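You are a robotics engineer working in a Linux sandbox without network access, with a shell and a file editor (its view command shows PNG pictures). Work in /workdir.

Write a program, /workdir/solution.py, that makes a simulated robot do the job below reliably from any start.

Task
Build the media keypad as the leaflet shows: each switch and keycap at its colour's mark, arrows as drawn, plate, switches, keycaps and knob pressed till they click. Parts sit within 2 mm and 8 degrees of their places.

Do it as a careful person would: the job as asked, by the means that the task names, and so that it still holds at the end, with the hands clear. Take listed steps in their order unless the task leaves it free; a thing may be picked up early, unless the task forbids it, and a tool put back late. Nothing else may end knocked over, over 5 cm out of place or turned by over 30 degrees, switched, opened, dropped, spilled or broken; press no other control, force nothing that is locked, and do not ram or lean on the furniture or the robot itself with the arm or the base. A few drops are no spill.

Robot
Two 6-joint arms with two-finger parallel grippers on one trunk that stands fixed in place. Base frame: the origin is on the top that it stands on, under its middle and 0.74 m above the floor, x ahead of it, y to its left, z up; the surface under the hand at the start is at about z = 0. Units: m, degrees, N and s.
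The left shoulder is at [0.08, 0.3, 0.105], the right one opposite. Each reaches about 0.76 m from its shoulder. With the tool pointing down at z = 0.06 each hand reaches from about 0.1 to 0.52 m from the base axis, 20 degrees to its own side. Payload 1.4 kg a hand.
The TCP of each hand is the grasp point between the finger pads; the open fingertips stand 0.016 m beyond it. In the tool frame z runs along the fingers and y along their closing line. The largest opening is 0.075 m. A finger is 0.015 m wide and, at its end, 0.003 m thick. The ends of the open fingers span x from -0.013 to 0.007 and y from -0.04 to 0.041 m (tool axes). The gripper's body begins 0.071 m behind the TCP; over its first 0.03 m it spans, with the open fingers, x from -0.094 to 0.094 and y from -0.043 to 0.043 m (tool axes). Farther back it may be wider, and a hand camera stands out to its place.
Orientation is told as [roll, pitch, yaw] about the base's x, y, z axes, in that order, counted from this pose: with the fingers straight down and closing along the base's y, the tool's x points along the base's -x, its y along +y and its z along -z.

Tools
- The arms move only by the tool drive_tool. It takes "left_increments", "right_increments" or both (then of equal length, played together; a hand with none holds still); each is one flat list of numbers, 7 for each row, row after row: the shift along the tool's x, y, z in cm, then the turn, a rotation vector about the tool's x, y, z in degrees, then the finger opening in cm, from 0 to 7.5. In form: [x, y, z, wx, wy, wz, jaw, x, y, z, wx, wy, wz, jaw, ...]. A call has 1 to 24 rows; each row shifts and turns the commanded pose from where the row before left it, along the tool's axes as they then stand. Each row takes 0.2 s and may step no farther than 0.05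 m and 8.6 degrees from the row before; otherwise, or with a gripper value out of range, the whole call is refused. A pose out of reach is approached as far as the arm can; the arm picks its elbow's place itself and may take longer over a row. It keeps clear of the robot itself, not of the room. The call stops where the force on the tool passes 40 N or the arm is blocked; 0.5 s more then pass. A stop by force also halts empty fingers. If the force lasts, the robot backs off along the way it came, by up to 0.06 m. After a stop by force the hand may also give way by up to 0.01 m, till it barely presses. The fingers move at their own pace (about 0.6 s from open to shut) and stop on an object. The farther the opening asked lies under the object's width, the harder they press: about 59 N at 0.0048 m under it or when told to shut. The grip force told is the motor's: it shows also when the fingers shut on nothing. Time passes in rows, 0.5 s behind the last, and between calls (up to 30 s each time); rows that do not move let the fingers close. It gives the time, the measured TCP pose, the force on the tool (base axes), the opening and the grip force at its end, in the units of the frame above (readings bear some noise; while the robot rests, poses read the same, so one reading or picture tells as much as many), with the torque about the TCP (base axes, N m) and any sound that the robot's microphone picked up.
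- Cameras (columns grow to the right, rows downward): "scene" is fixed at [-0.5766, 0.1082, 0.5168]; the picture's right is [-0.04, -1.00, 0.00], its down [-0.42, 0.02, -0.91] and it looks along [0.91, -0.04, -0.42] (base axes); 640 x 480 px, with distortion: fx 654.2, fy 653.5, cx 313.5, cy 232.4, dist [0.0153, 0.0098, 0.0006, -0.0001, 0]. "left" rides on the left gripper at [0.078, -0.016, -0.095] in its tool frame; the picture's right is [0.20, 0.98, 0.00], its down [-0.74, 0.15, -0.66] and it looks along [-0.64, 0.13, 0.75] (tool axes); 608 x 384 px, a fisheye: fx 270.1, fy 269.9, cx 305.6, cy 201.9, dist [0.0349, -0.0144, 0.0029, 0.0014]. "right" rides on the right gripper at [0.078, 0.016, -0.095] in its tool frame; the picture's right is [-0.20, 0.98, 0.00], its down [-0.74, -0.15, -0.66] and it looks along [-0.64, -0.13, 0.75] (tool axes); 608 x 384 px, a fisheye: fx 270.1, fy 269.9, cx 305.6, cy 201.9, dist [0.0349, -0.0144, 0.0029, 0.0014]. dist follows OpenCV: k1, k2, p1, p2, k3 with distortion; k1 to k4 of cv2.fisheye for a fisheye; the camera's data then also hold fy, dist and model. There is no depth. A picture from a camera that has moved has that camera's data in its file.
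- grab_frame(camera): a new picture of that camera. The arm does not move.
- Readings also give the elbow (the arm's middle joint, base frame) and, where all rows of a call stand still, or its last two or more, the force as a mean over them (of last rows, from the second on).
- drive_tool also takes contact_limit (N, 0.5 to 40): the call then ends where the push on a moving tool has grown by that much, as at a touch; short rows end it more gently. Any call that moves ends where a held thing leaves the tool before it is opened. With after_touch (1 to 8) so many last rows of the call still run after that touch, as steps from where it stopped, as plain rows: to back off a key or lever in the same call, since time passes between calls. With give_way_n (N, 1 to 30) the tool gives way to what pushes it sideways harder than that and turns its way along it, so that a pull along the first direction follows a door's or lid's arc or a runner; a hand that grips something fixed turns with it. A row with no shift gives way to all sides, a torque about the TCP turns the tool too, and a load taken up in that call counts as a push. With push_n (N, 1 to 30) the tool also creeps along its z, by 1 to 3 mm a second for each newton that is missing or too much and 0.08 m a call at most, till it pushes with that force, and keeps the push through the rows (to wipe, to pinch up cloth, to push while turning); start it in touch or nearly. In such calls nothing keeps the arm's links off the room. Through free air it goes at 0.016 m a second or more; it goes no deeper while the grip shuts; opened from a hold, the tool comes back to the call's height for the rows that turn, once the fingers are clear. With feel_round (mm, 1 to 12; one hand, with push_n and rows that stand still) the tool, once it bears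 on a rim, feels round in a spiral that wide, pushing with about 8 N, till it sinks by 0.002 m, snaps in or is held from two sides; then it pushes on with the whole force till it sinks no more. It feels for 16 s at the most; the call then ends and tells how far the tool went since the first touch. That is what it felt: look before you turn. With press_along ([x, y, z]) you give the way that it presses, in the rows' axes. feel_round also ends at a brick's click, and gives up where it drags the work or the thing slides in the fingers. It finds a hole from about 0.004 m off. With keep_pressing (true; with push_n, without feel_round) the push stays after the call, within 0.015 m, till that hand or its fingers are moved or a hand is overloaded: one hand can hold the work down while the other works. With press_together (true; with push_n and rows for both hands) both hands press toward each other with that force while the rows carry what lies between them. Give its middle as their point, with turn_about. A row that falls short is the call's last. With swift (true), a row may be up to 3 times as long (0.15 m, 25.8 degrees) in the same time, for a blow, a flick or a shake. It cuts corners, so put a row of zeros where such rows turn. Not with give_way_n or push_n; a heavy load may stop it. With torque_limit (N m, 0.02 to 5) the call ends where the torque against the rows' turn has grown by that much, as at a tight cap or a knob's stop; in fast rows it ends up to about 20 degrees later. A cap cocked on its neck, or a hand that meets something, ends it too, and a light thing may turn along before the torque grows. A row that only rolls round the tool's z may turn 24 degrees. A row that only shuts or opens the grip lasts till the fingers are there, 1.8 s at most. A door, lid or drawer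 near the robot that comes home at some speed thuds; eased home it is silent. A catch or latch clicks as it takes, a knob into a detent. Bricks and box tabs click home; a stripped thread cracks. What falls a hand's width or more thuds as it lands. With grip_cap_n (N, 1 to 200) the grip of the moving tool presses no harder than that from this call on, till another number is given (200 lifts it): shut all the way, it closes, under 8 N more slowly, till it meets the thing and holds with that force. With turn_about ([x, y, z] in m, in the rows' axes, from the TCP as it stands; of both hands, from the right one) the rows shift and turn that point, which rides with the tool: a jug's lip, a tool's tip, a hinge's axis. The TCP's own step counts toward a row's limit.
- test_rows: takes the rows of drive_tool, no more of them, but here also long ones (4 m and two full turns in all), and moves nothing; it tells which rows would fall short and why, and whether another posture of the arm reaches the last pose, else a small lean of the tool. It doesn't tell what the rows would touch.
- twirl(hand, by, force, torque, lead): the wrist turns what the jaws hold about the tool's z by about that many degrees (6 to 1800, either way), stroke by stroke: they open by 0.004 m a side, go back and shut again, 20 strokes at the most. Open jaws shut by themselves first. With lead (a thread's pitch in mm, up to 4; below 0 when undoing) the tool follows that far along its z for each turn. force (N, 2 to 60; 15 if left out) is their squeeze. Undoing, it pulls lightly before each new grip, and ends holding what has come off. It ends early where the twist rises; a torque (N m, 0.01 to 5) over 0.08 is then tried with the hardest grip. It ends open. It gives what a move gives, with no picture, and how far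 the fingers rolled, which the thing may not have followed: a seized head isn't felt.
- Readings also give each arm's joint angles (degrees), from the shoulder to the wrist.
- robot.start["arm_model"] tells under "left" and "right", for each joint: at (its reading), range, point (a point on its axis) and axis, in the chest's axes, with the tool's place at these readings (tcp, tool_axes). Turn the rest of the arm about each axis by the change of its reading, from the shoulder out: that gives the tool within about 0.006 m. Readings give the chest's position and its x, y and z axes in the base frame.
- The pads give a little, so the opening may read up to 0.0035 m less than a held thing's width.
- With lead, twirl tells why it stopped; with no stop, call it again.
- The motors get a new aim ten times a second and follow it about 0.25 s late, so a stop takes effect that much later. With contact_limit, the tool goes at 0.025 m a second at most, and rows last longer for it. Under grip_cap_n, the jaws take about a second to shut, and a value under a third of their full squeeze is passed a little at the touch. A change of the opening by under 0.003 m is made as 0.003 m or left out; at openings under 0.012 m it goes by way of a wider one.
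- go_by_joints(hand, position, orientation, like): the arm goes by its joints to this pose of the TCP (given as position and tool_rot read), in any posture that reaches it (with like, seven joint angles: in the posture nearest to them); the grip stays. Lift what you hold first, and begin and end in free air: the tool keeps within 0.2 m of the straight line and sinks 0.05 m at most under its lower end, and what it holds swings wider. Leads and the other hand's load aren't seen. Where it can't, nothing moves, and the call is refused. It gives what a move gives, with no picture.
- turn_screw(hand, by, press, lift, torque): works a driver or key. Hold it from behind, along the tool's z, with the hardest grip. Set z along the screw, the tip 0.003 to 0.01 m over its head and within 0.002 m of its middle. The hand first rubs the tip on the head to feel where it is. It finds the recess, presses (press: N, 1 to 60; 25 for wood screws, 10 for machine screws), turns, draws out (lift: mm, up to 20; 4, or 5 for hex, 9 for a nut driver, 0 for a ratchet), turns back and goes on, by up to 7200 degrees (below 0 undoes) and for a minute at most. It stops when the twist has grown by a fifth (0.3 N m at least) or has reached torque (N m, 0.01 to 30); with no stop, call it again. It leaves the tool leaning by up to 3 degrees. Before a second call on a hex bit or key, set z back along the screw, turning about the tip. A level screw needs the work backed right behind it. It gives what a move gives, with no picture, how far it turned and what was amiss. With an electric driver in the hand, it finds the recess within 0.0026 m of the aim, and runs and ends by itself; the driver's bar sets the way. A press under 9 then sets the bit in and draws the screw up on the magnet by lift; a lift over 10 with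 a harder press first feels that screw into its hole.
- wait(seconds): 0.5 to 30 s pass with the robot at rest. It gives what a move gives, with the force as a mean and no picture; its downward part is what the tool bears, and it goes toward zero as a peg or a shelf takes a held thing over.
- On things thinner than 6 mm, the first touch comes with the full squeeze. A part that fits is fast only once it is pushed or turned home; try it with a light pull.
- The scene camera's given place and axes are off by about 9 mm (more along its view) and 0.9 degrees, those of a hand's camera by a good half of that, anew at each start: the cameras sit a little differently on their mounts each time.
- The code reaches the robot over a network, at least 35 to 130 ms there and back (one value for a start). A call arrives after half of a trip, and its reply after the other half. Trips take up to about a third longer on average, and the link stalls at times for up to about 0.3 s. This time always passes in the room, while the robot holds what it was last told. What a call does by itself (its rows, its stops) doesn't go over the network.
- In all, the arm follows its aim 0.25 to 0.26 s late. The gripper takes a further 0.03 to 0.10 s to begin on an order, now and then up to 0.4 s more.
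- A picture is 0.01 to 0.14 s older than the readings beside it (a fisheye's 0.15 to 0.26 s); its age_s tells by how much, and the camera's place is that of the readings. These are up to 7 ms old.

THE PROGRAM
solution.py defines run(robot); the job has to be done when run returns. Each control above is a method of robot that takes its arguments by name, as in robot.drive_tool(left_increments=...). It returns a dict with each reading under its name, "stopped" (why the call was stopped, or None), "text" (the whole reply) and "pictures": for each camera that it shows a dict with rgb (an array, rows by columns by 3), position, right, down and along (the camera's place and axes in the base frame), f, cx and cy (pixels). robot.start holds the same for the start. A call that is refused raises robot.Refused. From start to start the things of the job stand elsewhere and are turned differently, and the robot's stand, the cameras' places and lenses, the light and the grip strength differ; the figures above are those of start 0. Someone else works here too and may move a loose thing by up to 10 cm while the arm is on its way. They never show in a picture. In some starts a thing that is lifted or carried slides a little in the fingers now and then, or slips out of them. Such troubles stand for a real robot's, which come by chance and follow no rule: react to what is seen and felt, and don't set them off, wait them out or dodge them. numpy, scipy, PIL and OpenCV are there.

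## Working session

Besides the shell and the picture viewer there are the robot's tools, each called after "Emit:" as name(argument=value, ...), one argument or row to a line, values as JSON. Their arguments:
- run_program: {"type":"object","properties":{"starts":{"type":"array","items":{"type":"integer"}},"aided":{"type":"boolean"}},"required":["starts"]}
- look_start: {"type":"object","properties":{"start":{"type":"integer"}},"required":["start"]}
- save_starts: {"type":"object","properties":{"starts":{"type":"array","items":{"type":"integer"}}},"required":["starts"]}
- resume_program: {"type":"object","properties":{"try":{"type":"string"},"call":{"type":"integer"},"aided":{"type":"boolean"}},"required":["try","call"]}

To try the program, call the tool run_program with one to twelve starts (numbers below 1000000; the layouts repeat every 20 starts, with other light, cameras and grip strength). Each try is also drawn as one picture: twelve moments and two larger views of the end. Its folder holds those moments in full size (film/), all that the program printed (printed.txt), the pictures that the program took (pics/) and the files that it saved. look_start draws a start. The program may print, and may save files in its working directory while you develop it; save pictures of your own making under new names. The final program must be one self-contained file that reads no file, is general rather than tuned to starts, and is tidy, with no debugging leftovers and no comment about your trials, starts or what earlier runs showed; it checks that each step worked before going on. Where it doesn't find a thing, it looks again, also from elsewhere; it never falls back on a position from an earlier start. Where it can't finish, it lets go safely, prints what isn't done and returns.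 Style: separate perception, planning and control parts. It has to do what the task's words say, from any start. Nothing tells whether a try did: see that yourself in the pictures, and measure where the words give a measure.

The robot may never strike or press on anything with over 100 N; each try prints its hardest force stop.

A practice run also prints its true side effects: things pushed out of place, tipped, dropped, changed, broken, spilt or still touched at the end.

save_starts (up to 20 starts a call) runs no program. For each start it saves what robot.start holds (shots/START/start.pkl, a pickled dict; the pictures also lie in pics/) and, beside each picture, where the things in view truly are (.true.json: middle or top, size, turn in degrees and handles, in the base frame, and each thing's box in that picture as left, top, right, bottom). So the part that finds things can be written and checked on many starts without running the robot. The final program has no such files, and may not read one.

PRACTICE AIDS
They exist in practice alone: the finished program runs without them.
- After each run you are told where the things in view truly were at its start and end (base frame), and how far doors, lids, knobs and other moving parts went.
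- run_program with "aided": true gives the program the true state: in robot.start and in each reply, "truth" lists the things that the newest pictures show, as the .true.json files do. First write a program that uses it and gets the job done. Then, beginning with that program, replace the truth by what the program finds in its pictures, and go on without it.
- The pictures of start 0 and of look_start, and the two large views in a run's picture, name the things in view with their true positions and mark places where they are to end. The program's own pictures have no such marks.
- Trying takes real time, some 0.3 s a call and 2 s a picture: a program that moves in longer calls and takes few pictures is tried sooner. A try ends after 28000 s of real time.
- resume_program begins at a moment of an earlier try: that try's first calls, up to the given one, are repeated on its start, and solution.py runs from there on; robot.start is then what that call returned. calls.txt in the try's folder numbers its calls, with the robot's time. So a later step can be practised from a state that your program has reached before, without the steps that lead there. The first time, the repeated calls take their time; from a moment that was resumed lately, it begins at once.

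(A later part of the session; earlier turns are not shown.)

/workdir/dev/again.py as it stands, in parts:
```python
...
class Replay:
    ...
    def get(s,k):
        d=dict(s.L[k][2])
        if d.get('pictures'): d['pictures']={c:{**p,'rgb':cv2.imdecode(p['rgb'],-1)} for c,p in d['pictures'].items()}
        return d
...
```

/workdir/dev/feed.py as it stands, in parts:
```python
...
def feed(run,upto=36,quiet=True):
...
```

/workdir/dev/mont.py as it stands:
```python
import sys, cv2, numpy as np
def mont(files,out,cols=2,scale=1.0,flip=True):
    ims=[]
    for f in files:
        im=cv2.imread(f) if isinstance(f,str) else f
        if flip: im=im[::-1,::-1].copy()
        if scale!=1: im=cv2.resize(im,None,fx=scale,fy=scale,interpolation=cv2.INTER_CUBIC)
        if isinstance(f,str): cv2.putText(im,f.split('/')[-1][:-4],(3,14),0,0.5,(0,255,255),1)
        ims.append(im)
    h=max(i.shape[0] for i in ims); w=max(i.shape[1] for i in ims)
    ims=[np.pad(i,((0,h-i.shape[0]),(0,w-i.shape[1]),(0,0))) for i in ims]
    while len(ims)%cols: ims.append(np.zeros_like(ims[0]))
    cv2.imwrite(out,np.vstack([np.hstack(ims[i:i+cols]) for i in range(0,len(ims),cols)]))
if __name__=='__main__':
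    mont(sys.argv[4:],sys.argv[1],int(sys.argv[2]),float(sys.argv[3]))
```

Emit:
run_program(
  starts=[40,41,42,43,45,46,47,48,49,51,52,53],
  aided=true,
)

```text
start 40: the program ran to its end; ended at 834 s after 687 calls; force stops 0; side effects: brown bench headphones was pushed out of place; picture: runs/018_start40/film.png
truly, at the start (base frame, m): keypad case middle [0.371, 0.094, 0.012], turned -58.0 degrees; circuit board middle [0.298, 0.303, 0.01], turned -109.0 degrees; switch plate middle [0.521, 0.183, 0.016], turned -116.0 degrees; red key switch middle [0.372, -0.048, 0.009], turned 75.0 degrees; yellow key switch middle [0.336, 0.007, 0.009], turned -16.0 degrees; green key switch middle [0.2, -0.087, 0.009], turned -148.0 degrees; blue key switch middle [0.293, -0.009, 0.009], turned -56.0 degrees; purple key switch middle [0.156, 0.024, 0.009], turned 88.0 degrees; red keycap middle [0.139, 0.121, 0.006], turned -179.0 degrees; yellow keycap middle [0.035, 0.092, 0.006], turned -155.0 degrees; green keycap middle [0.213, 0.157, 0.006], turned -26.0 degrees; blue keycap middle [0.171, -0.167, 0.006], turned 175.0 degrees; purple keycap middle [0.202, 0.06, 0.006], turned -126.0 degrees; volume knob middle [0.278, 0.076, 0.008], turned -132.0 degrees; board rest middle [0.473, 0.297, 0.007], turned -153.0 degrees; computer mouse middle [0.272, -0.421, 0.019], turned -120.0 degrees
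truly, at the end (base frame, m): keypad case middle [0.371, 0.093, 0.012], turned -58.0 degrees; circuit board middle [0.371, 0.094, 0.025], turned -58.0 degrees; switch plate middle [0.371, 0.093, 0.019], turned -58.0 degrees; red key switch middle [0.337, 0.148, 0.023], turned 32.0 degrees; yellow key switch middle [0.35, 0.128, 0.023], turned 33.0 degrees; green key switch middle [0.362, 0.109, 0.023], turned 122.0 degrees; blue key switch middle [0.374, 0.089, 0.023], turned -147.0 degrees; purple key switch middle [0.386, 0.07, 0.023], turned 33.0 degrees; red keycap middle [0.337, 0.148, 0.034], turned -57.0 degrees; yellow keycap middle [0.35, 0.128, 0.034], turned -57.0 degrees; green keycap middle [0.362, 0.109, 0.034], turned -58.0 degrees; blue keycap middle [0.374, 0.089, 0.034], turned -58.0 degrees; purple keycap middle [0.386, 0.07, 0.034], turned 123.0 degrees; volume knob middle [0.402, 0.045, 0.031], turned 145.0 degrees; computer mouse middle [0.272, -0.421, 0.019], turned -120.0 degrees; switch holder middle [0.162, -0.05, 0.004], turned -135.0 degrees
The keypad is built.
cpu 67 calls 688

start 41: the program ran to its end; ended at 785 s after 686 calls; force stops 0; side effects: none; picture: runs/018_start41/film.png
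truly, at the start (base frame, m): keypad case middle [0.322, 0.419, 0.012], turned 95.0 degrees; circuit board middle [0.405, 0.045, 0.01], turned -134.0 degrees; switch plate middle [0.542, 0.308, 0.016], turned -129.0 degrees; red key switch middle [0.217, -0.132, 0.009], turned -70.0 degrees; yellow key switch middle [0.268, 0.081, 0.009], turned 179.0 degrees; green key switch middle [0.258, -0.146, 0.009], turned -144.0 degrees; blue key switch middle [0.312, -0.063, 0.009], turned 32.0 degrees; purple key switch middle [0.197, -0.015, 0.014], turned -135.0 degrees; red keycap middle [0.305, 0.057, 0.006], turned 98.0 degrees; yellow keycap middle [0.184, -0.086, 0.006], turned -142.0 degrees; green keycap middle [0.172, 0.092, 0.006], turned -32.0 degrees; blue keycap middle [0.106, -0.09, 0.006], turned 109.0 degrees; purple keycap middle [0.092, 0.002, 0.006], turned 83.0 degrees; volume knob middle [0.291, 0.117, 0.008], turned -123.0 degrees; board rest middle [0.452, 0.339, 0.007], turned -135.0 degrees; computer mouse middle [0.307, -0.386, 0.019], turned -120.0 degrees
truly, at the end (base frame, m): keypad case middle [0.322, 0.42, 0.012], turned 95.0 degrees; circuit board middle [0.322, 0.419, 0.025], turned 95.0 degrees; switch plate middle [0.322, 0.42, 0.019], turned 95.0 degrees; red key switch middle [0.327, 0.356, 0.023], turned -86.0 degrees; yellow key switch middle [0.325, 0.379, 0.023], turned 5.0 degrees; red keycap middle [0.327, 0.356, 0.034], turned 5.0 degrees; yellow keycap middle [0.325, 0.379, 0.034], turned 96.0 degrees; green keycap middle [0.323, 0.402, 0.034], turned 95.0 degrees; blue keycap middle [0.322, 0.425, 0.034], turned 94.0 degrees; purple keycap middle [0.32, 0.447, 0.034], turned -175.0 degrees; volume knob middle [0.317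, 0.477, 0.031], turned -38.0 degrees; computer mouse middle [0.307, -0.386, 0.019], turned -120.0 degrees; board rest middle [0.452, 0.339, 0.007], turned -135.0 degrees; switch holder middle [0.197, -0.014, 0.004], turned -135.0 degrees; plate rest middle [0.542, 0.308, 0.007], turned -129.0 degrees; leaflet middle [0.544, -0.107, 0.133], turned -129.0 degrees
Trying again: there is no way to bring the green keycap to its place.
The keypad is built.
cpu 48 calls 687

start 42: the program ran to its end; ended at 2067 s after 1725 calls; force stops 0; side effects: brown bench headphones was pushed out of place; picture: runs/018_start42/film.png
truly, at the start (base frame, m): keypad case middle [0.318, 0.135, 0.012], turned -65.0 degrees; circuit board middle [0.336, 0.31, 0.012], turned 143.0 degrees; switch plate middle [0.504, 0.28, 0.016], turned -135.0 degrees; red key switch middle [0.22, -0.182, 0.009], turned -47.0 degrees; green key switch middle [0.104, -0.149, 0.009], turned -38.0 degrees; blue key switch middle [0.137, 0.055, 0.009], turned 112.0 degrees; purple key switch middle [0.306, 0.026, 0.009], turned 98.0 degrees; red keycap middle [0.156, 0.193, 0.006], turned 26.0 degrees; yellow keycap middle [0.168, 0.022, 0.006], turned -165.0 degrees; green keycap middle [0.127, 0.258, 0.006], turned 11.0 degrees; blue keycap middle [0.015, -0.137, 0.006], turned -109.0 degrees; purple keycap middle [0.067, -0.031, 0.006], turned -131.0 degrees; volume knob middle [0.268, -0.078, 0.008], turned -50.0 degrees; board rest middle [0.428, 0.339, 0.007], turned -105.0 degrees; plate rest middle [0.504, 0.28, 0.007], turned -135.0 degrees; computer mouse middle [0.272, -0.421, 0.019], turned -120.0 degrees
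truly, at the end (base frame, m): keypad case middle [0.318, 0.135, 0.012], turned -65.0 degrees; circuit board middle [0.318, 0.135, 0.025], turned -65.0 degrees; switch plate middle [0.318, 0.135, 0.019], turned -65.0 degrees; yellow key switch middle [0.301, 0.172, 0.023], turned -155.0 degrees; green key switch middle [0.311, 0.151, 0.023], turned -154.0 degrees; blue key switch middle [0.32, 0.13, 0.023], turned 25.0 degrees; purple key switch middle [0.33, 0.109, 0.023], turned 116.0 degrees; red keycap middle [0.291, 0.193, 0.034], turned 25.0 degrees; yellow keycap middle [0.301, 0.172, 0.034], turned -65.0 degrees; green keycap middle [0.311, 0.151, 0.034], turned -66.0 degrees; blue keycap middle [0.32, 0.13, 0.034], turned -64.0 degrees; purple keycap middle [0.33, 0.109, 0.034], turned -156.0 degrees; volume knob middle [0.342, 0.082, 0.031], turned -81.0 degrees; computer mouse middle [0.272, -0.421, 0.019], turned -120.0 degrees; board rest middle [0.428, 0.339, 0.007], turned -105.0 degrees; switch holder middle [0.162, -0.05, 0.004], turned -135.0 degrees
Trying again: the yellow key switch does not stand in its seat.
Trying again: the fingers did not close on the green key switch as they should.
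Trying again: there is no way to bring the green key switch to its place.
Trying again: there is no way to bring the green key switch to its place.
Trying again: the fingers did not close on the green key switch as they should.
Trying again: the fingers did not close on the green key switch as they should.
Trying again: the green keycap does not lie as it did.
The keypad is built.
cpu 128 calls 1726

start 43: the program ran to its end; ended at 838 s after 639 calls; force stops 0; side effects: none; picture: runs/018_start43/film.png
truly, at the start (base frame, m): keypad case middle [0.298, 0.229, 0.012], turned -25.0 degrees; circuit board middle [0.537, 0.144, 0.01], turned 40.0 degrees; switch plate middle [0.507, 0.231, 0.016], turned -129.0 degrees; red key switch middle [0.173, -0.039, 0.014], turned -135.0 degrees; yellow key switch middle [0.38, 0.054, 0.009], turned 91.0 degrees; green key switch middle [0.205, -0.105, 0.009], turned 176.0 degrees; blue key switch middle [0.256, -0.023, 0.009], turned 44.0 degrees; purple key switch middle [0.197, -0.015, 0.014], turned -135.0 degrees; red keycap middle [0.176, 0.186, 0.006], turned -136.0 degrees; yellow keycap middle [0.108, -0.045, 0.006], turned -146.0 degrees; green keycap middle [0.287, 0.008, 0.006], turned 21.0 degrees; blue keycap middle [0.032, -0.097, 0.006], turned 142.0 degrees; purple keycap middle [0.215, 0.136, 0.006], turned -179.0 degrees; volume knob middle [0.429, 0.039, 0.008], turned 17.0 degrees; board rest middle [0.452, 0.339, 0.007], turned -135.0 degrees; computer mouse middle [0.307, -0.386, 0.019], turned -120.0 degrees
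truly, at the end (base frame, m): keypad case middle [0.298, 0.229, 0.012], turned -25.0 degrees; circuit board middle [0.298, 0.229, 0.025], turned -25.0 degrees; switch plate middle [0.298, 0.229, 0.019], turned -25.0 degrees; red key switch middle [0.24, 0.256, 0.023], turned -25.0 degrees; yellow key switch middle [0.261, 0.246, 0.023], turned 64.0 degrees; green key switch middle [0.282, 0.237, 0.024], turned -25.0 degrees; blue key switch middle [0.256, -0.023, 0.009], turned 44.0 degrees; purple key switch middle [0.197, -0.014, 0.014], turned -136.0 degrees; red keycap middle [0.176, 0.186, 0.006], turned -136.0 degrees; yellow keycap middle [0.108, -0.045, 0.006], turned -146.0 degrees; green keycap middle [0.287, 0.008, 0.006], turned 21.0 degrees; blue keycap middle [0.032, -0.097, 0.006], turned 142.0 degrees; purple keycap middle [0.215, 0.136, 0.006], turned -179.0 degrees; volume knob middle [0.429, 0.039, 0.008], turned 17.0 degrees; computer mouse middle [0.307, -0.386, 0.019], turned -120.0 degrees; board rest middle [0.448, 0.34, 0.007], turned -138.0 degrees
Trying again: the switch plate slipped out of the fingers.
Trying again: the keypad case does not lie as it did.
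Trying again: something lies where the part was to be set down.
Trying again: something lies where the part was to be set down.
Trying again: something lies where the part was to be set down.
Trying again: the left arm was stopped on its way.
Trying again: the switch plate does not lie as it did.
Trying again: the green key switch does not stand in its seat.
Trying again: the green key switch does not lie as it did.
Not finished, since the green key switch is not to be found. Not mounted: green key switch, blue key switch, purple key switch, red keycap, yellow keycap, green keycap, blue keycap, purple keycap, volume knob.
cpu 50 calls 640

start 45: the program ran to its end; ended at 817 s after 684 calls; force stops 0; side effects: none; picture: runs/018_start45/film.png
truly, at the start (base frame, m): keypad case middle [0.352, -0.171, 0.012], turned -170.0 degrees; circuit board middle [0.144, -0.01, 0.01], turned 97.0 degrees; switch plate middle [0.378, 0.053, 0.016], turned -102.0 degrees; red key switch middle [0.356, -0.352, 0.009], turned 93.0 degrees; yellow key switch middle [0.208, -0.151, 0.009], turned -159.0 degrees; green key switch middle [0.14, -0.328, 0.009], turned 170.0 degrees; blue key switch middle [0.3, -0.337, 0.014], turned -90.0 degrees; yellow keycap middle [0.158, -0.437, 0.006], turned -117.0 degrees; green keycap middle [0.23, -0.107, 0.006], turned 158.0 degrees; blue keycap middle [0.348, -0.396, 0.006], turned -64.0 degrees; purple keycap middle [0.224, -0.354, 0.006], turned 112.0 degrees; volume knob middle [0.442, -0.306, 0.008], turned 175.0 degrees; switch holder middle [0.3, -0.371, 0.004], turned -90.0 degrees; headphones middle [0.63, 0.284, 0.037], turned -102.0 degrees; plate rest middle [0.378, 0.053, 0.007], turned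 -102.0 degrees; leaflet middle [0.617, -0.113, 0.133], turned -92.0 degrees
truly, at the end (base frame, m): keypad case middle [0.352, -0.171, 0.012], turned -170.0 degrees; circuit board middle [0.351, -0.171, 0.025], turned -170.0 degrees; switch plate middle [0.352, -0.171, 0.019], turned -170.0 degrees; red key switch middle [0.415, -0.16, 0.023], turned 100.0 degrees; yellow key switch middle [0.392, -0.164, 0.023], turned 99.0 degrees; green key switch middle [0.37, -0.168, 0.023], turned -80.0 degrees; blue key switch middle [0.347, -0.171, 0.023], turned -81.0 degrees; purple key switch middle [0.324, -0.175, 0.023], turned 100.0 degrees; red keycap middle [0.415, -0.16, 0.034], turned -170.0 degrees; yellow keycap middle [0.392, -0.164, 0.034], turned -170.0 degrees; green keycap middle [0.37, -0.168, 0.034], turned -170.0 degrees; blue keycap middle [0.347, -0.171, 0.034], turned -170.0 degrees; purple keycap middle [0.324, -0.175, 0.034], turned 99.0 degrees; volume knob middle [0.294, -0.181, 0.031], turned 84.0 degrees; switch holder middle [0.299, -0.371, 0.004], turned -89.0 degrees; board rest middle [0.23, 0.059, 0.007], turned -90.0 degrees
Trying again: the fingers did not close on the green key switch as they should.
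Trying again: the fingers did not close on the green key switch as they should.
Trying again: the purple keycap does not lie as it did.
The keypad is built.
cpu 56 calls 685

start 46: the program ran to its end; ended at 434 s after 302 calls; force stops 0; side effects: none; picture: runs/018_start46/film.png
truly, at the start (base frame, m): keypad case middle [0.389, 0.093, 0.012], turned 117.0 degrees; circuit board middle [0.221, 0.238, 0.01], turned 118.0 degrees; switch plate middle [0.514, 0.241, 0.016], turned -99.0 degrees; red key switch middle [0.209, 0.064, 0.009], turned 0.0 degrees; yellow key switch middle [0.295, 0.076, 0.009], turned -154.0 degrees; green key switch middle [0.151, -0.137, 0.009], turned -128.0 degrees; blue key switch middle [0.219, -0.006, 0.014], turned -134.0 degrees; purple key switch middle [0.195, -0.03, 0.014], turned -134.0 degrees; red keycap middle [0.107, 0.1, 0.006], turned -49.0 degrees; yellow keycap middle [0.264, -0.068, 0.006], turned 133.0 degrees; green keycap middle [0.103, 0.166, 0.006], turned 173.0 degrees; blue keycap middle [0.082, -0.093, 0.006], turned -165.0 degrees; purple keycap middle [0.173, 0.134, 0.006], turned 129.0 degrees; volume knob middle [0.339, -0.038, 0.008], turned -18.0 degrees; board rest middle [0.416, 0.303, 0.007], turned -135.0 degrees; plate rest middle [0.514, 0.241, 0.007], turned -99.0 degrees
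truly, at the end (base frame, m): keypad case middle [0.389, 0.093, 0.012], turned 117.0 degrees; circuit board middle [0.39, 0.093, 0.025], turned 117.0 degrees; switch plate middle [0.389, 0.093, 0.019], turned 117.0 degrees; red key switch middle [0.419, 0.036, 0.023], turned -152.0 degrees; yellow key switch middle [0.295, 0.076, 0.009], turned -154.0 degrees; green key switch middle [0.151, -0.137, 0.009], turned -128.0 degrees; blue key switch middle [0.219, -0.006, 0.014], turned -134.0 degrees; purple key switch middle [0.195, -0.03, 0.014], turned -134.0 degrees; red keycap middle [0.107, 0.1, 0.006], turned -49.0 degrees; yellow keycap middle [0.264, -0.068, 0.006], turned 133.0 degrees; green keycap middle [0.103, 0.166, 0.006], turned 173.0 degrees; blue keycap middle [0.082, -0.093, 0.006], turned -165.0 degrees; purple keycap middle [0.173, 0.134, 0.006], turned 129.0 degrees; volume knob middle [0.339, -0.038, 0.008], turned -18.0 degrees; computer mouse middle [0.272, -0.421, 0.019], turned -120.0 degrees; board rest middle [0.416, 0.303, 0.007], turned -135.0 degrees
Not finished, since the yellow key switch is not to be found. Not mounted: yellow key switch, green key switch, blue key switch, purple key switch, red keycap, yellow keycap, green keycap, blue keycap, purple keycap, volume knob.
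cpu 28 calls 303

start 47: the program ran to its end; ended at 753 s after 639 calls; force stops 0; side effects: none; picture: runs/018_start47/film.png
truly, at the start (base frame, m): keypad case middle [0.413, -0.042, 0.012], turned 115.0 degrees; circuit board middle [0.167, 0.445, 0.01], turned -43.0 degrees; switch plate middle [0.371, 0.341, 0.016], turned -69.0 degrees; red key switch middle [0.381, 0.08, 0.009], turned 136.0 degrees; yellow key switch middle [0.378, 0.146, 0.009], turned -20.0 degrees; green key switch middle [0.228, 0.052, 0.009], turned 36.0 degrees; blue key switch middle [0.163, 0.118, 0.009], turned -136.0 degrees; purple key switch middle [0.26, 0.087, 0.009], turned -84.0 degrees; red keycap middle [0.182, 0.052, 0.006], turned -46.0 degrees; yellow keycap middle [0.19, -0.025, 0.006], turned -96.0 degrees; green keycap middle [0.277, 0.302, 0.006], turned -49.0 degrees; blue keycap middle [0.232, -0.025, 0.006], turned -80.0 degrees; volume knob middle [0.296, 0.164, 0.008], turned -44.0 degrees; plate rest middle [0.371, 0.341, 0.007], turned -69.0 degrees; leaflet middle [0.6, 0.315, 0.133], turned -84.0 degrees; computer mouse middle [0.64, -0.156, 0.019], turned -75.0 degrees
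truly, at the end (base frame, m): keypad case middle [0.413, -0.043, 0.012], turned 115.0 degrees; circuit board middle [0.413, -0.043, 0.025], turned 115.0 degrees; switch plate middle [0.413, -0.043, 0.019], turned 115.0 degrees; red key switch middle [0.441, -0.101, 0.023], turned 115.0 degrees; yellow key switch middle [0.431, -0.08, 0.023], turned -155.0 degrees; green key switch middle [0.421, -0.059, 0.023], turned -65.0 degrees; blue key switch middle [0.411, -0.038, 0.023], turned 25.0 degrees; purple key switch middle [0.402, -0.017, 0.023], turned 27.0 degrees; red keycap middle [0.441, -0.101, 0.034], turned -156.0 degrees; yellow keycap middle [0.431, -0.08, 0.034], turned 115.0 degrees; green keycap middle [0.421, -0.059, 0.034], turned 115.0 degrees; blue keycap middle [0.411, -0.038, 0.034], turned 115.0 degrees; purple keycap middle [0.402, -0.017, 0.034], turned 24.0 degrees; volume knob middle [0.389, 0.009, 0.031], turned -71.0 degrees; plate rest middle [0.371, 0.341, 0.007], turned -69.0 degrees; switch holder middle [0.3, 0.029, 0.004], turned -90.0 degrees
The keypad is built.
cpu 50 calls 640

start 48: the program ran to its end; ended at 717 s after 532 calls; force stops 0; side effects: none; picture: runs/018_start48/film.png
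truly, at the start (base frame, m): keypad case middle [0.338, -0.114, 0.012], turned 15.0 degrees; circuit board middle [0.171, 0.061, 0.016], turned 6.0 degrees; switch plate middle [0.366, 0.095, 0.016], turned -83.0 degrees; red key switch middle [0.379, -0.416, 0.014], turned -101.0 degrees; yellow key switch middle [0.302, -0.303, 0.009], turned -97.0 degrees; green key switch middle [0.44, -0.447, 0.009], turned 127.0 degrees; blue key switch middle [0.391, -0.349, 0.014], turned -101.0 degrees; purple key switch middle [0.385, -0.383, 0.014], turned -101.0 degrees; red keycap middle [0.151, -0.228, 0.006], turned 71.0 degrees; yellow keycap middle [0.239, -0.286, 0.006], turned 25.0 degrees; green keycap middle [0.238, -0.193, 0.006], turned 132.0 degrees; blue keycap middle [0.363, -0.537, 0.006], turned 83.0 degrees; purple keycap middle [0.246, -0.416, 0.006], turned -28.0 degrees; volume knob middle [0.398, -0.199, 0.008], turned 101.0 degrees; switch holder middle [0.385, -0.383, 0.004], turned -101.0 degrees; headphones middle [0.63, 0.284, 0.037], turned -102.0 degrees
truly, at the end (base frame, m): keypad case middle [0.337, -0.113, 0.012], turned 16.0 degrees; circuit board middle [0.337, -0.113, 0.025], turned 16.0 degrees; switch plate middle [0.338, -0.113, 0.02], turned 16.0 degrees; red key switch middle [0.276, -0.131, 0.024], turned 16.0 degrees; yellow key switch middle [0.298, -0.125, 0.027], turned -165.0 degrees; green key switch middle [0.44, -0.447, 0.009], turned 127.0 degrees; blue key switch middle [0.391, -0.349, 0.014], turned -101.0 degrees; purple key switch middle [0.385, -0.383, 0.014], turned -101.0 degrees; red keycap middle [0.151, -0.228, 0.006], turned 71.0 degrees; yellow keycap middle [0.239, -0.286, 0.006], turned 25.0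 degrees; green keycap middle [0.238, -0.193, 0.006], turned 132.0 degrees; blue keycap middle [0.363, -0.537, 0.006], turned 83.0 degrees; purple keycap middle [0.246, -0.416, 0.006], turned -28.0 degrees; volume knob middle [0.398, -0.199, 0.008], turned 101.0 degrees; board rest middle [0.259, 0.142, 0.007], turned -76.0 degrees; switch holder middle [0.385, -0.383, 0.004], turned -101.0 degrees
Trying again: the circuit board does not lie as it did.
Trying again: the red key switch does not lie as it did.
Trying again: the yellow key switch slipped out of the fingers.
Not finished, since the yellow key switch is not to be found. Not mounted: yellow key switch, green key switch, blue key switch, purple key switch, red keycap, yellow keycap, green keycap, blue keycap, purple keycap, volume knob.
cpu 39 calls 533

start 49: the program ran to its end; ended at 878 s after 780 calls; force stops 0; side effects: none; picture: runs/018_start49/film.png
truly, at the start (base frame, m): keypad case middle [0.331, 0.039, 0.012], turned 122.0 degrees; circuit board middle [0.269, 0.422, 0.012], turned -121.0 degrees; switch plate middle [0.478, 0.179, 0.016], turned -128.0 degrees; red key switch middle [0.2, 0.074, 0.009], turned -167.0 degrees; green key switch middle [0.309, -0.106, 0.009], turned 137.0 degrees; blue key switch middle [0.232, 0.125, 0.009], turned 95.0 degrees; purple key switch middle [0.162, -0.05, 0.014], turned -135.0 degrees; red keycap middle [0.173, 0.21, 0.006], turned -36.0 degrees; yellow keycap middle [0.056, -0.088, 0.006], turned -166.0 degrees; green keycap middle [0.156, 0.138, 0.006], turned 136.0 degrees; blue keycap middle [-0.022, -0.118, 0.006], turned -140.0 degrees; purple keycap middle [0.01, 0.101, 0.006], turned -139.0 degrees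; volume knob middle [0.237, -0.105, 0.008], turned 75.0 degrees; plate rest middle [0.478, 0.179, 0.007], turned -128.0 degrees; board rest middle [0.256, 0.331, 0.007], turned -129.0 degrees; computer mouse middle [0.272, -0.421, 0.019], turned -120.0 degrees
truly, at the end (base frame, m): keypad case middle [0.331, 0.038, 0.012], turned 122.0 degrees; circuit board middle [0.33, 0.038, 0.025], turned 122.0 degrees; switch plate middle [0.331, 0.038, 0.019], turned 122.0 degrees; red key switch middle [0.365, -0.016, 0.023], turned 122.0 degrees; yellow key switch middle [0.353, 0.003, 0.023], turned 123.0 degrees; green key switch middle [0.34, 0.023, 0.023], turned 122.0 degrees; blue key switch middle [0.328, 0.042, 0.023], turned 122.0 degrees; purple key switch middle [0.316, 0.062, 0.023], turned -147.0 degrees; red keycap middle [0.365, -0.016, 0.034], turned -147.0 degrees; yellow keycap middle [0.353, 0.003, 0.034], turned 121.0 degrees; green keycap middle [0.34, 0.023, 0.034], turned 124.0 degrees; blue keycap middle [0.328, 0.042, 0.034], turned 122.0 degrees; purple keycap middle [0.316, 0.062, 0.034], turned -148.0 degrees; volume knob middle [0.299, 0.087, 0.031], turned -164.0 degrees; board rest middle [0.256, 0.331, 0.007], turned -129.0 degrees; computer mouse middle [0.272, -0.421, 0.019], turned -120.0 degrees
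Trying again: the right arm was stopped on its way.
The keypad is built.
cpu 50 calls 781

start 51: the program ran to its end; ended at 892 s after 830 calls; force stops 0; side effects: none; picture: runs/018_start51/film.png
truly, at the start (base frame, m): keypad case middle [0.386, 0.095, 0.012], turned -29.0 degrees; circuit board middle [0.281, 0.299, 0.01], turned -20.0 degrees; switch plate middle [0.581, 0.253, 0.016], turned -156.0 degrees; red key switch middle [0.223, -0.037, 0.009], turned 144.0 degrees; yellow key switch middle [0.262, 0.178, 0.009], turned -21.0 degrees; green key switch middle [0.192, -0.135, 0.009], turned 23.0 degrees; blue key switch middle [0.205, -0.002, 0.014], turned -137.0 degrees; purple key switch middle [0.181, -0.025, 0.014], turned -137.0 degrees; yellow keycap middle [0.12, 0.109, 0.006], turned -149.0 degrees; green keycap middle [0.17, 0.253, 0.006], turned -34.0 degrees; blue keycap middle [0.229, -0.104, 0.006], turned -83.0 degrees; purple keycap middle [0.059, 0.149, 0.006], turned -113.0 degrees; volume knob middle [0.441, -0.02, 0.008], turned 131.0 degrees; board rest middle [0.452, 0.339, 0.007], turned -135.0 degrees; computer mouse middle [0.307, -0.386, 0.019], turned -120.0 degrees; plate rest middle [0.581, 0.253, 0.007], turned -156.0 degrees
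truly, at the end (base frame, m): keypad case middle [0.386, 0.094, 0.012], turned -29.0 degrees; circuit board middle [0.386, 0.095, 0.025], turned -29.0 degrees; switch plate middle [0.386, 0.094, 0.019], turned -29.0 degrees; red key switch middle [0.33, 0.126, 0.023], turned 60.0 degrees; yellow key switch middle [0.351, 0.114, 0.023], turned -29.0 degrees; green key switch middle [0.371, 0.103, 0.023], turned -29.0 degrees; blue key switch middle [0.391, 0.092, 0.023], turned -29.0 degrees; purple key switch middle [0.411, 0.081, 0.023], turned -119.0 degrees; red keycap middle [0.33, 0.126, 0.034], turned 61.0 degrees; yellow keycap middle [0.351, 0.114, 0.034], turned -28.0 degrees; green keycap middle [0.371, 0.103, 0.034], turned -28.0 degrees; blue keycap middle [0.391, 0.092, 0.034], turned -30.0 degrees; purple keycap middle [0.411, 0.081, 0.034], turned 150.0 degrees; volume knob middle [0.437, 0.067, 0.031], turned 164.0 degrees; computer mouse middle [0.307, -0.386, 0.019], turned -120.0 degrees; board rest middle [0.452, 0.339, 0.007], turned -135.0 degrees
Trying again: the switch plate does not lie as it did.
The keypad is built.
cpu 54 calls 831

start 52: the program ran to its end; ended at 682 s after 590 calls; force stops 0; side effects: none; picture: runs/018_start52/film.png
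truly, at the start (base frame, m): keypad case middle [0.365, 0.137, 0.012], turned -128.0 degrees; circuit board middle [0.293, 0.293, 0.01], turned -74.0 degrees; switch plate middle [0.537, 0.278, 0.016], turned -152.0 degrees; red key switch middle [0.234, -0.108, 0.009], turned 81.0 degrees; yellow key switch middle [0.239, 0.087, 0.009], turned 153.0 degrees; green key switch middle [0.184, -0.081, 0.009], turned 56.0 degrees; blue key switch middle [0.288, -0.004, 0.009], turned 18.0 degrees; purple key switch middle [0.224, -0.047, 0.009], turned 129.0 degrees; red keycap middle [0.16, 0.079, 0.006], turned 70.0 degrees; yellow keycap middle [0.082, 0.111, 0.006], turned -166.0 degrees; green keycap middle [0.196, 0.115, 0.006], turned 10.0 degrees; purple keycap middle [0.147, 0.147, 0.006], turned -113.0 degrees; volume knob middle [0.351, 0.033, 0.008], turned -113.0 degrees; board rest middle [0.452, 0.339, 0.007], turned -135.0 degrees; computer mouse middle [0.307, -0.386, 0.019], turned -120.0 degrees; plate rest middle [0.537, 0.278, 0.007], turned -152.0 degrees
truly, at the end (base frame, m): keypad case middle [0.365, 0.137, 0.012], turned -128.0 degrees; circuit board middle [0.365, 0.138, 0.025], turned -128.0 degrees; switch plate middle [0.365, 0.137, 0.019], turned -128.0 degrees; purple key switch middle [0.348, 0.115, 0.023], turned 53.0 degrees; red keycap middle [0.404, 0.188, 0.034], turned 53.0 degrees; yellow keycap middle [0.39, 0.17, 0.034], turned -127.0 degrees; green keycap middle [0.376, 0.152, 0.034], turned -129.0 degrees; blue keycap middle [0.362, 0.133, 0.034], turned -128.0 degrees; purple keycap middle [0.348, 0.115, 0.034], turned -37.0 degrees; volume knob middle [0.329, 0.092, 0.031], turned -161.0 degrees; computer mouse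 middle [0.307, -0.386, 0.019], turned -120.0 degrees; board rest middle [0.452, 0.339, 0.007], turned -135.0 degrees; switch holder middle [0.197, -0.015, 0.004], turned -135.0 degrees; plate rest middle [0.537, 0.278, 0.007], turned -152.0 degrees
Trying again: the keypad case does not lie as it did.
The keypad is built.
cpu 55 calls 591

start 53: the program ran to its end; ended at 909 s after 626 calls; force stops 0; side effects: brown bench headphones was pushed out of place; picture: runs/018_start53/film.png
truly, at the start (base frame, m): keypad case middle [0.361, 0.101, 0.012], turned 105.0 degrees; circuit board middle [0.307, 0.351, 0.02], turned -18.0 degrees; switch plate middle [0.53, 0.216, 0.016], turned -111.0 degrees; red key switch middle [0.219, -0.082, 0.009], turned 66.0 degrees; yellow key switch middle [0.227, 0.096, 0.009], turned -82.0 degrees; green key switch middle [0.125, -0.063, 0.008], turned -7.0 degrees; blue key switch middle [0.27, -0.104, 0.009], turned 48.0 degrees; purple key switch middle [0.205, -0.002, 0.014], turned -136.0 degrees; red keycap middle [0.213, 0.165, 0.006], turned -36.0 degrees; yellow keycap middle [0.1, -0.077, 0.006], turned -132.0 degrees; green keycap middle [0.158, 0.099, 0.006], turned 179.0 degrees; blue keycap middle [0.097, 0.003, 0.006], turned -88.0 degrees; purple keycap middle [0.084, 0.145, 0.006], turned -122.0 degrees; volume knob middle [0.328, -0.045, 0.008], turned 166.0 degrees; board rest middle [0.37, 0.358, 0.007], turned -127.0 degrees; plate rest middle [0.53, 0.216, 0.007], turned -111.0 degrees
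truly, at the end (base frame, m): keypad case middle [0.361, 0.101, 0.012], turned 105.0 degrees; circuit board middle [0.36, 0.101, 0.025], turned 105.0 degrees; switch plate middle [0.361, 0.101, 0.019], turned 105.0 degrees; red key switch middle [0.377, 0.039, 0.023], turned 105.0 degrees; yellow key switch middle [0.371, 0.062, 0.023], turned -76.0 degrees; green key switch middle [0.128, -0.055, 0.008], turned -13.0 degrees; blue key switch middle [0.27, -0.104, 0.009], turned 48.0 degrees; purple key switch middle [0.206, -0.001, 0.014], turned -136.0 degrees; red keycap middle [0.213, 0.165, 0.006], turned -36.0 degrees; yellow keycap middle [0.099, -0.076, 0.006], turned -130.0 degrees; green keycap middle [0.158, 0.099, 0.006], turned 179.0 degrees; blue keycap middle [0.097, 0.003, 0.006], turned -88.0 degrees; purple keycap middle [0.084, 0.145, 0.006], turned -122.0 degrees; volume knob middle [0.328, -0.045, 0.008], turned 166.0 degrees; computer mouse middle [0.307, -0.386, 0.019], turned -120.0 degrees; board rest middle [0.37, 0.358, 0.007], turned -127.0 degrees
Trying again: there is no way to bring the green key switch to its place.
Trying again: the fingers did not close on the green key switch as they should.
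Trying again: there is no way to bring the green key switch to its place.
Trying again: there is no way to bring the green key switch to its place.
Trying again: there is no way to bring the green key switch to its place.
Trying again: there is no way to bring the green key switch to its place.
Trying again: there is no way to bring the green key switch to its place.
Not finished, since the green key switch is not to be found. Not mounted: green key switch, blue key switch, purple key switch, red keycap, yellow keycap, green keycap, blue keycap, purple keycap, volume knob.
cpu 73 calls 627
```

```bash
cd /workdir; grep -h "LEAFLET" runs/018_start*/notes.txt | cut -c1-150 | head -30; echo; grep "yellow" runs/018_start46/notes.txt | cut -c1-200 | head -24
```

```text
[37 60] LEAFLET (array([ 540., -343.]), -48, 'centre', array([ 604., -414.])) 0.36 | true [618. -36. 133.] yaw -139 tilt 0
[258 359] LEAFLET (array([ 540., -343.]), -48, 'centre', array([ 604., -414.])) 0.36 | true [766.  56. 133.] yaw -135 tilt 0
[37 59] LEAFLET (array([479., -49.]), -38, 'centre', array([ 555., -109.])) 0.58 | true [ 544. -107.  133.] yaw -129 tilt 0
[251 316] LEAFLET (array([479., -49.]), -38, 'centre', array([ 555., -109.])) 0.58 | true [ 544. -107.  133.] yaw -129 tilt 0
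[35 58] LEAFLET (array([ 404., -434.]), -44, 'centre', array([ 473., -501.])) 0.51 | true [585.  -8. 133.] yaw -127 tilt 0
[582 792] LEAFLET (array([ 404., -434.]), -44, 'centre', array([ 473., -501.])) 0.51 | true [745. 135. 133.] yaw -121 tilt 0
[35 55] LEAFLET (array([499.,  -2.]), -42, 'centre', array([570., -66.])) 0.49 | true [604. -30. 133.] yaw -131 tilt 0
[418 533] LEAFLET (array([499.,  -2.]), -42, 'centre', array([570., -66.])) 0.49 | true [604. -30. 133.] yaw -131 tilt 0
[570 719] LEAFLET (array([499.,  -2.]), -42, 'centre', array([570., -66.])) 0.49 | true [604. -30. 133.] yaw -131 tilt 0
[604 776] LEAFLET (array([499.,  -2.]), -42, 'centre', array([570., -66.])) 0.49 | true [604. -30. 133.] yaw -131 tilt 0
[638 835] LEAFLET (array([499.,  -2.]), -42, 'centre', array([570., -66.])) 0.49 | true [604. -30. 133.] yaw -131 tilt 0
[35 61] LEAFLET (array([ 520., -112.]), 0, 'centre', array([ 616., -112.])) 0.5 | true [ 617. -113.  133.] yaw -92 tilt 0
[67 117] LEAFLET (array([ 520., -112.]), 0, 'centre', array([ 616., -112.])) 0.5 | true [ 617. -113.  133.] yaw -92 tilt 0
[35 57] LEAFLET (array([485.,   6.]), -40, 'centre', array([559., -56.])) 0.52 | true [590. -20. 133.] yaw -130 tilt 0
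[232 304] LEAFLET (array([485.,   6.]), -40, 'centre', array([559., -56.])) 0.52 | true [591. -20. 133.] yaw -130 tilt 0
[268 373] LEAFLET (array([485.,   6.]), -40, 'centre', array([559., -56.])) 0.52 | true [591. -20. 133.] yaw -130 tilt 0
[301 431] LEAFLET (array([485.,   6.]), -40, 'centre', array([559., -56.])) 0.52 | true [591. -20. 133.] yaw -130 tilt 0
[35 58] LEAFLET (array([510., 311.]), 6, 'centre', array([606., 321.])) 0.59 | true [600. 315. 133.] yaw -84 tilt 0
[34 61] LEAFLET (array([467., -76.]), 2, 'centre', array([563., -72.])) 0.49 | true [571. -77. 133.] yaw -88 tilt 0
[463 590] LEAFLET (array([467., -76.]), 2, 'centre', array([563., -72.])) 0.49 | true [571. -77. 133.] yaw -88 tilt 0
[498 652] LEAFLET (array([467., -76.]), 2, 'centre', array([563., -72.])) 0.49 | true [571. -77. 133.] yaw -88 tilt 0
[531 714] LEAFLET (array([467., -76.]), 2, 'centre', array([563., -72.])) 0.49 | true [571. -77. 133.] yaw -88 tilt 0
[36 59] LEAFLET (array([ 368., -484.]), -46, 'centre', array([ 434., -554.])) 0.45 | true [586. -24. 133.] yaw -123 tilt 0
[36 60] LEAFLET (array([ 453., -412.]), -40, 'centre', array([ 527., -473.])) 0.5 | true [630. -30. 133.] yaw -130 tilt 0
[37 60] LEAFLET (array([ 541., -340.]), -50, 'centre', array([ 603., -413.])) 0.42 | true None
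[34 57] LEAFLET (array([ 451., -396.]), -42, 'centre', array([ 523., -460.])) 0.63 | true None
[382 484] LEAFLET (array([ 451., -396.]), -42, 'centre', array([ 523., -460.])) 0.63 | true [660. -43. 133.] yaw -133 tilt 0
[430 580] LEAFLET (array([ 451., -396.]), -42, 'centre', array([ 523., -460.])) 0.63 | true [796.  84. 133.] yaw -135 tilt 0
[498 691] LEAFLET (array([ 451., -396.]), -42, 'centre', array([ 523., -460.])) 0.63 | true [796.  84. 133.] yaw -135 tilt 0
[557 791] LEAFLET (array([ 451., -396.]), -42, 'centre', array([ 523., -460.])) 0.63 | true [796.  84. 133.] yaw -135 tilt 0

[95 127]    guess yellow [294.  81.] a199 d223 switch 0.71 s0.92 y26 t2; switch 0.72 s0.91 y26 t2; switch 0.74 s0.91 y26 t2; switch 0.78 s0.70 y-150 t8;
[126 161]    guess yellow [295.  82.] a150 d219 switch 0.91 s0.93 y27 t2; switch 0.92 s0.93 y27 t2; switch 1.00 s0.88 y114 t5; switch 1.03 s0.71 y19 t16;
[130 168]    guess yellow [263. -59.] a274 d218 keycap 0.38 s0.97 y135 t3; keycap 0.47 s0.95 y-46 t4; keycap 0.58 s0.85 y45 t4; keycap 0.63 s0.82 y-134 t5;
[130 168] FOUND yellow keycap [267.5 -61.5   0.5] yaw 135 tilt 2 | true [264. -68.   6.] yaw 133 tilt 0
[130 168]    guess yellow [295.  82.] a134 d219 switch 1.05 s0.68 y22 t15; switch 1.06 s0.66 y22 t14; switch 1.06 s0.97 y114 t4; switch 1.11 s0.95 y24 t5;
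[141 179]    fit yellow keycap len 96 sup 0.86 like 1.00 m 1.7
[141 179]    arrow yellow keycap d231 f0.66 [0.97 0.38 0.95 0.37]
[141 179]    guess yellow [294.  85.] a90 d219 switch 1.13 s0.90 y24 t1; switch 1.15 s0.88 y28 t2; switch 1.27 s0.66 y16 t30; switch 1.39 s0.60 y58 t37;
[196 242]    fit yellow keycap len 127 sup 0.96 like 1.00 m 3.7
[196 242]    arrow yellow keycap d223 f0.74 [0.98 0.32 0.93 0.35]
[196 242]    guess yellow [294.  84.] a125 d167 switch 1.74 s0.70 y-61 t13; switch 1.78 s0.82 y27 t2; switch 1.79 s0.80 y-60 t9; keycap 2.96 s0.74 y31 t84;
[199 246]    guess yellow [295.  82.] a166 d169 switch 0.76 s0.89 y27 t1; switch 0.76 s0.89 y27 t1; switch 0.77 s0.89 y27 t1; switch 1.01 s0.81 y27 t14;
[235 308]    guess yellow [295.  82.] a169 d170 switch 0.67 s0.89 y27 t2; switch 0.67 s0.89 y27 t2; switch 0.69 s0.89 y27 t2; switch 0.97 s0.85 y-63 t19;
```

View /workdir/runs/018_start40/film.png

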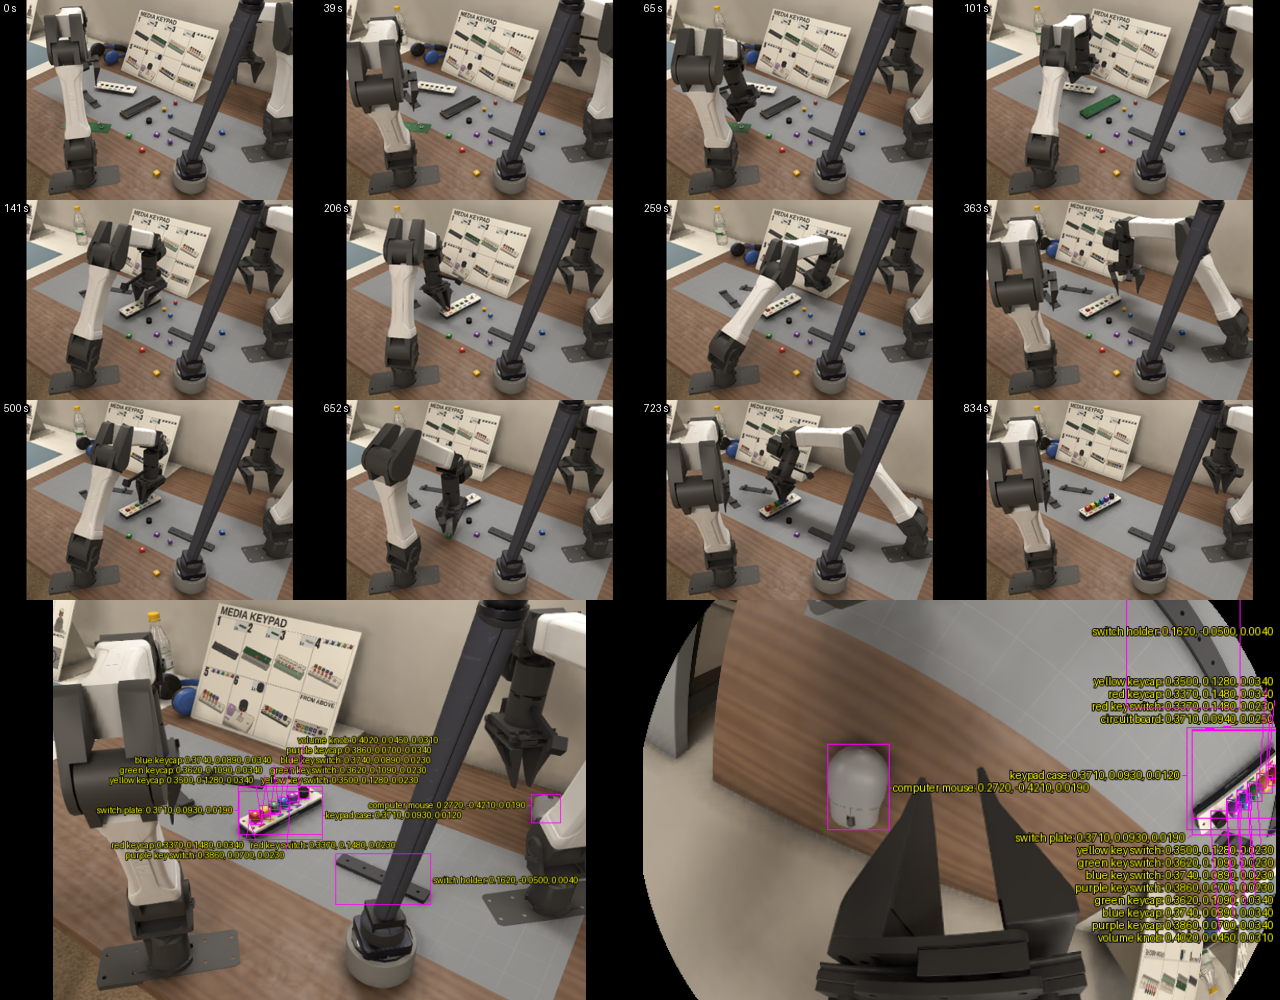

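```bash
cd /workdir/dev; cat > leaf.py <<'E'
import sys,pickle
from feed import *
for run in sys.argv[1:]:
    import io,contextlib
    with contextlib.redirect_stdout(io.StringIO()): N=feed(run,38)
    l=N['JOB'][0].sight.leaflet; pickle.dump((l.steps,l.views,N['TRUTH'].get('leaflet'),l.frame),open(f'/tmp/leaf_{run}.pkl','wb'))
E
export OMP_NUM_THREADS=1; (python leaf.py 018_start4{0,1,2,3,5,6} 016_start4 & python leaf.py 018_start4{7,8,9} 018_start5{1,2,3} 016_start10; wait); python - <<'E'
import glob,pickle,numpy as np,cv2
from mont import mont
ims=[]
for f in sorted(glob.glob('/tmp/leaf_018*'))[:12]:
    s,v,t,fr=pickle.load(open(f,'rb')); g=s/v[...,None]
    im=np.uint8(np.clip(128+160*np.dstack([g[...,0],g[...,1],g[...,0]]),0,255))[::-1,::-1][:200].copy(); cv2.putText(im,f[-6:-4],(3,14),0,.5,(0,255,255),1); ims.append(im)
mont(ims,'/workdir/v/a.png',4,1,flip=False)
E
```

```text
(no output)
```

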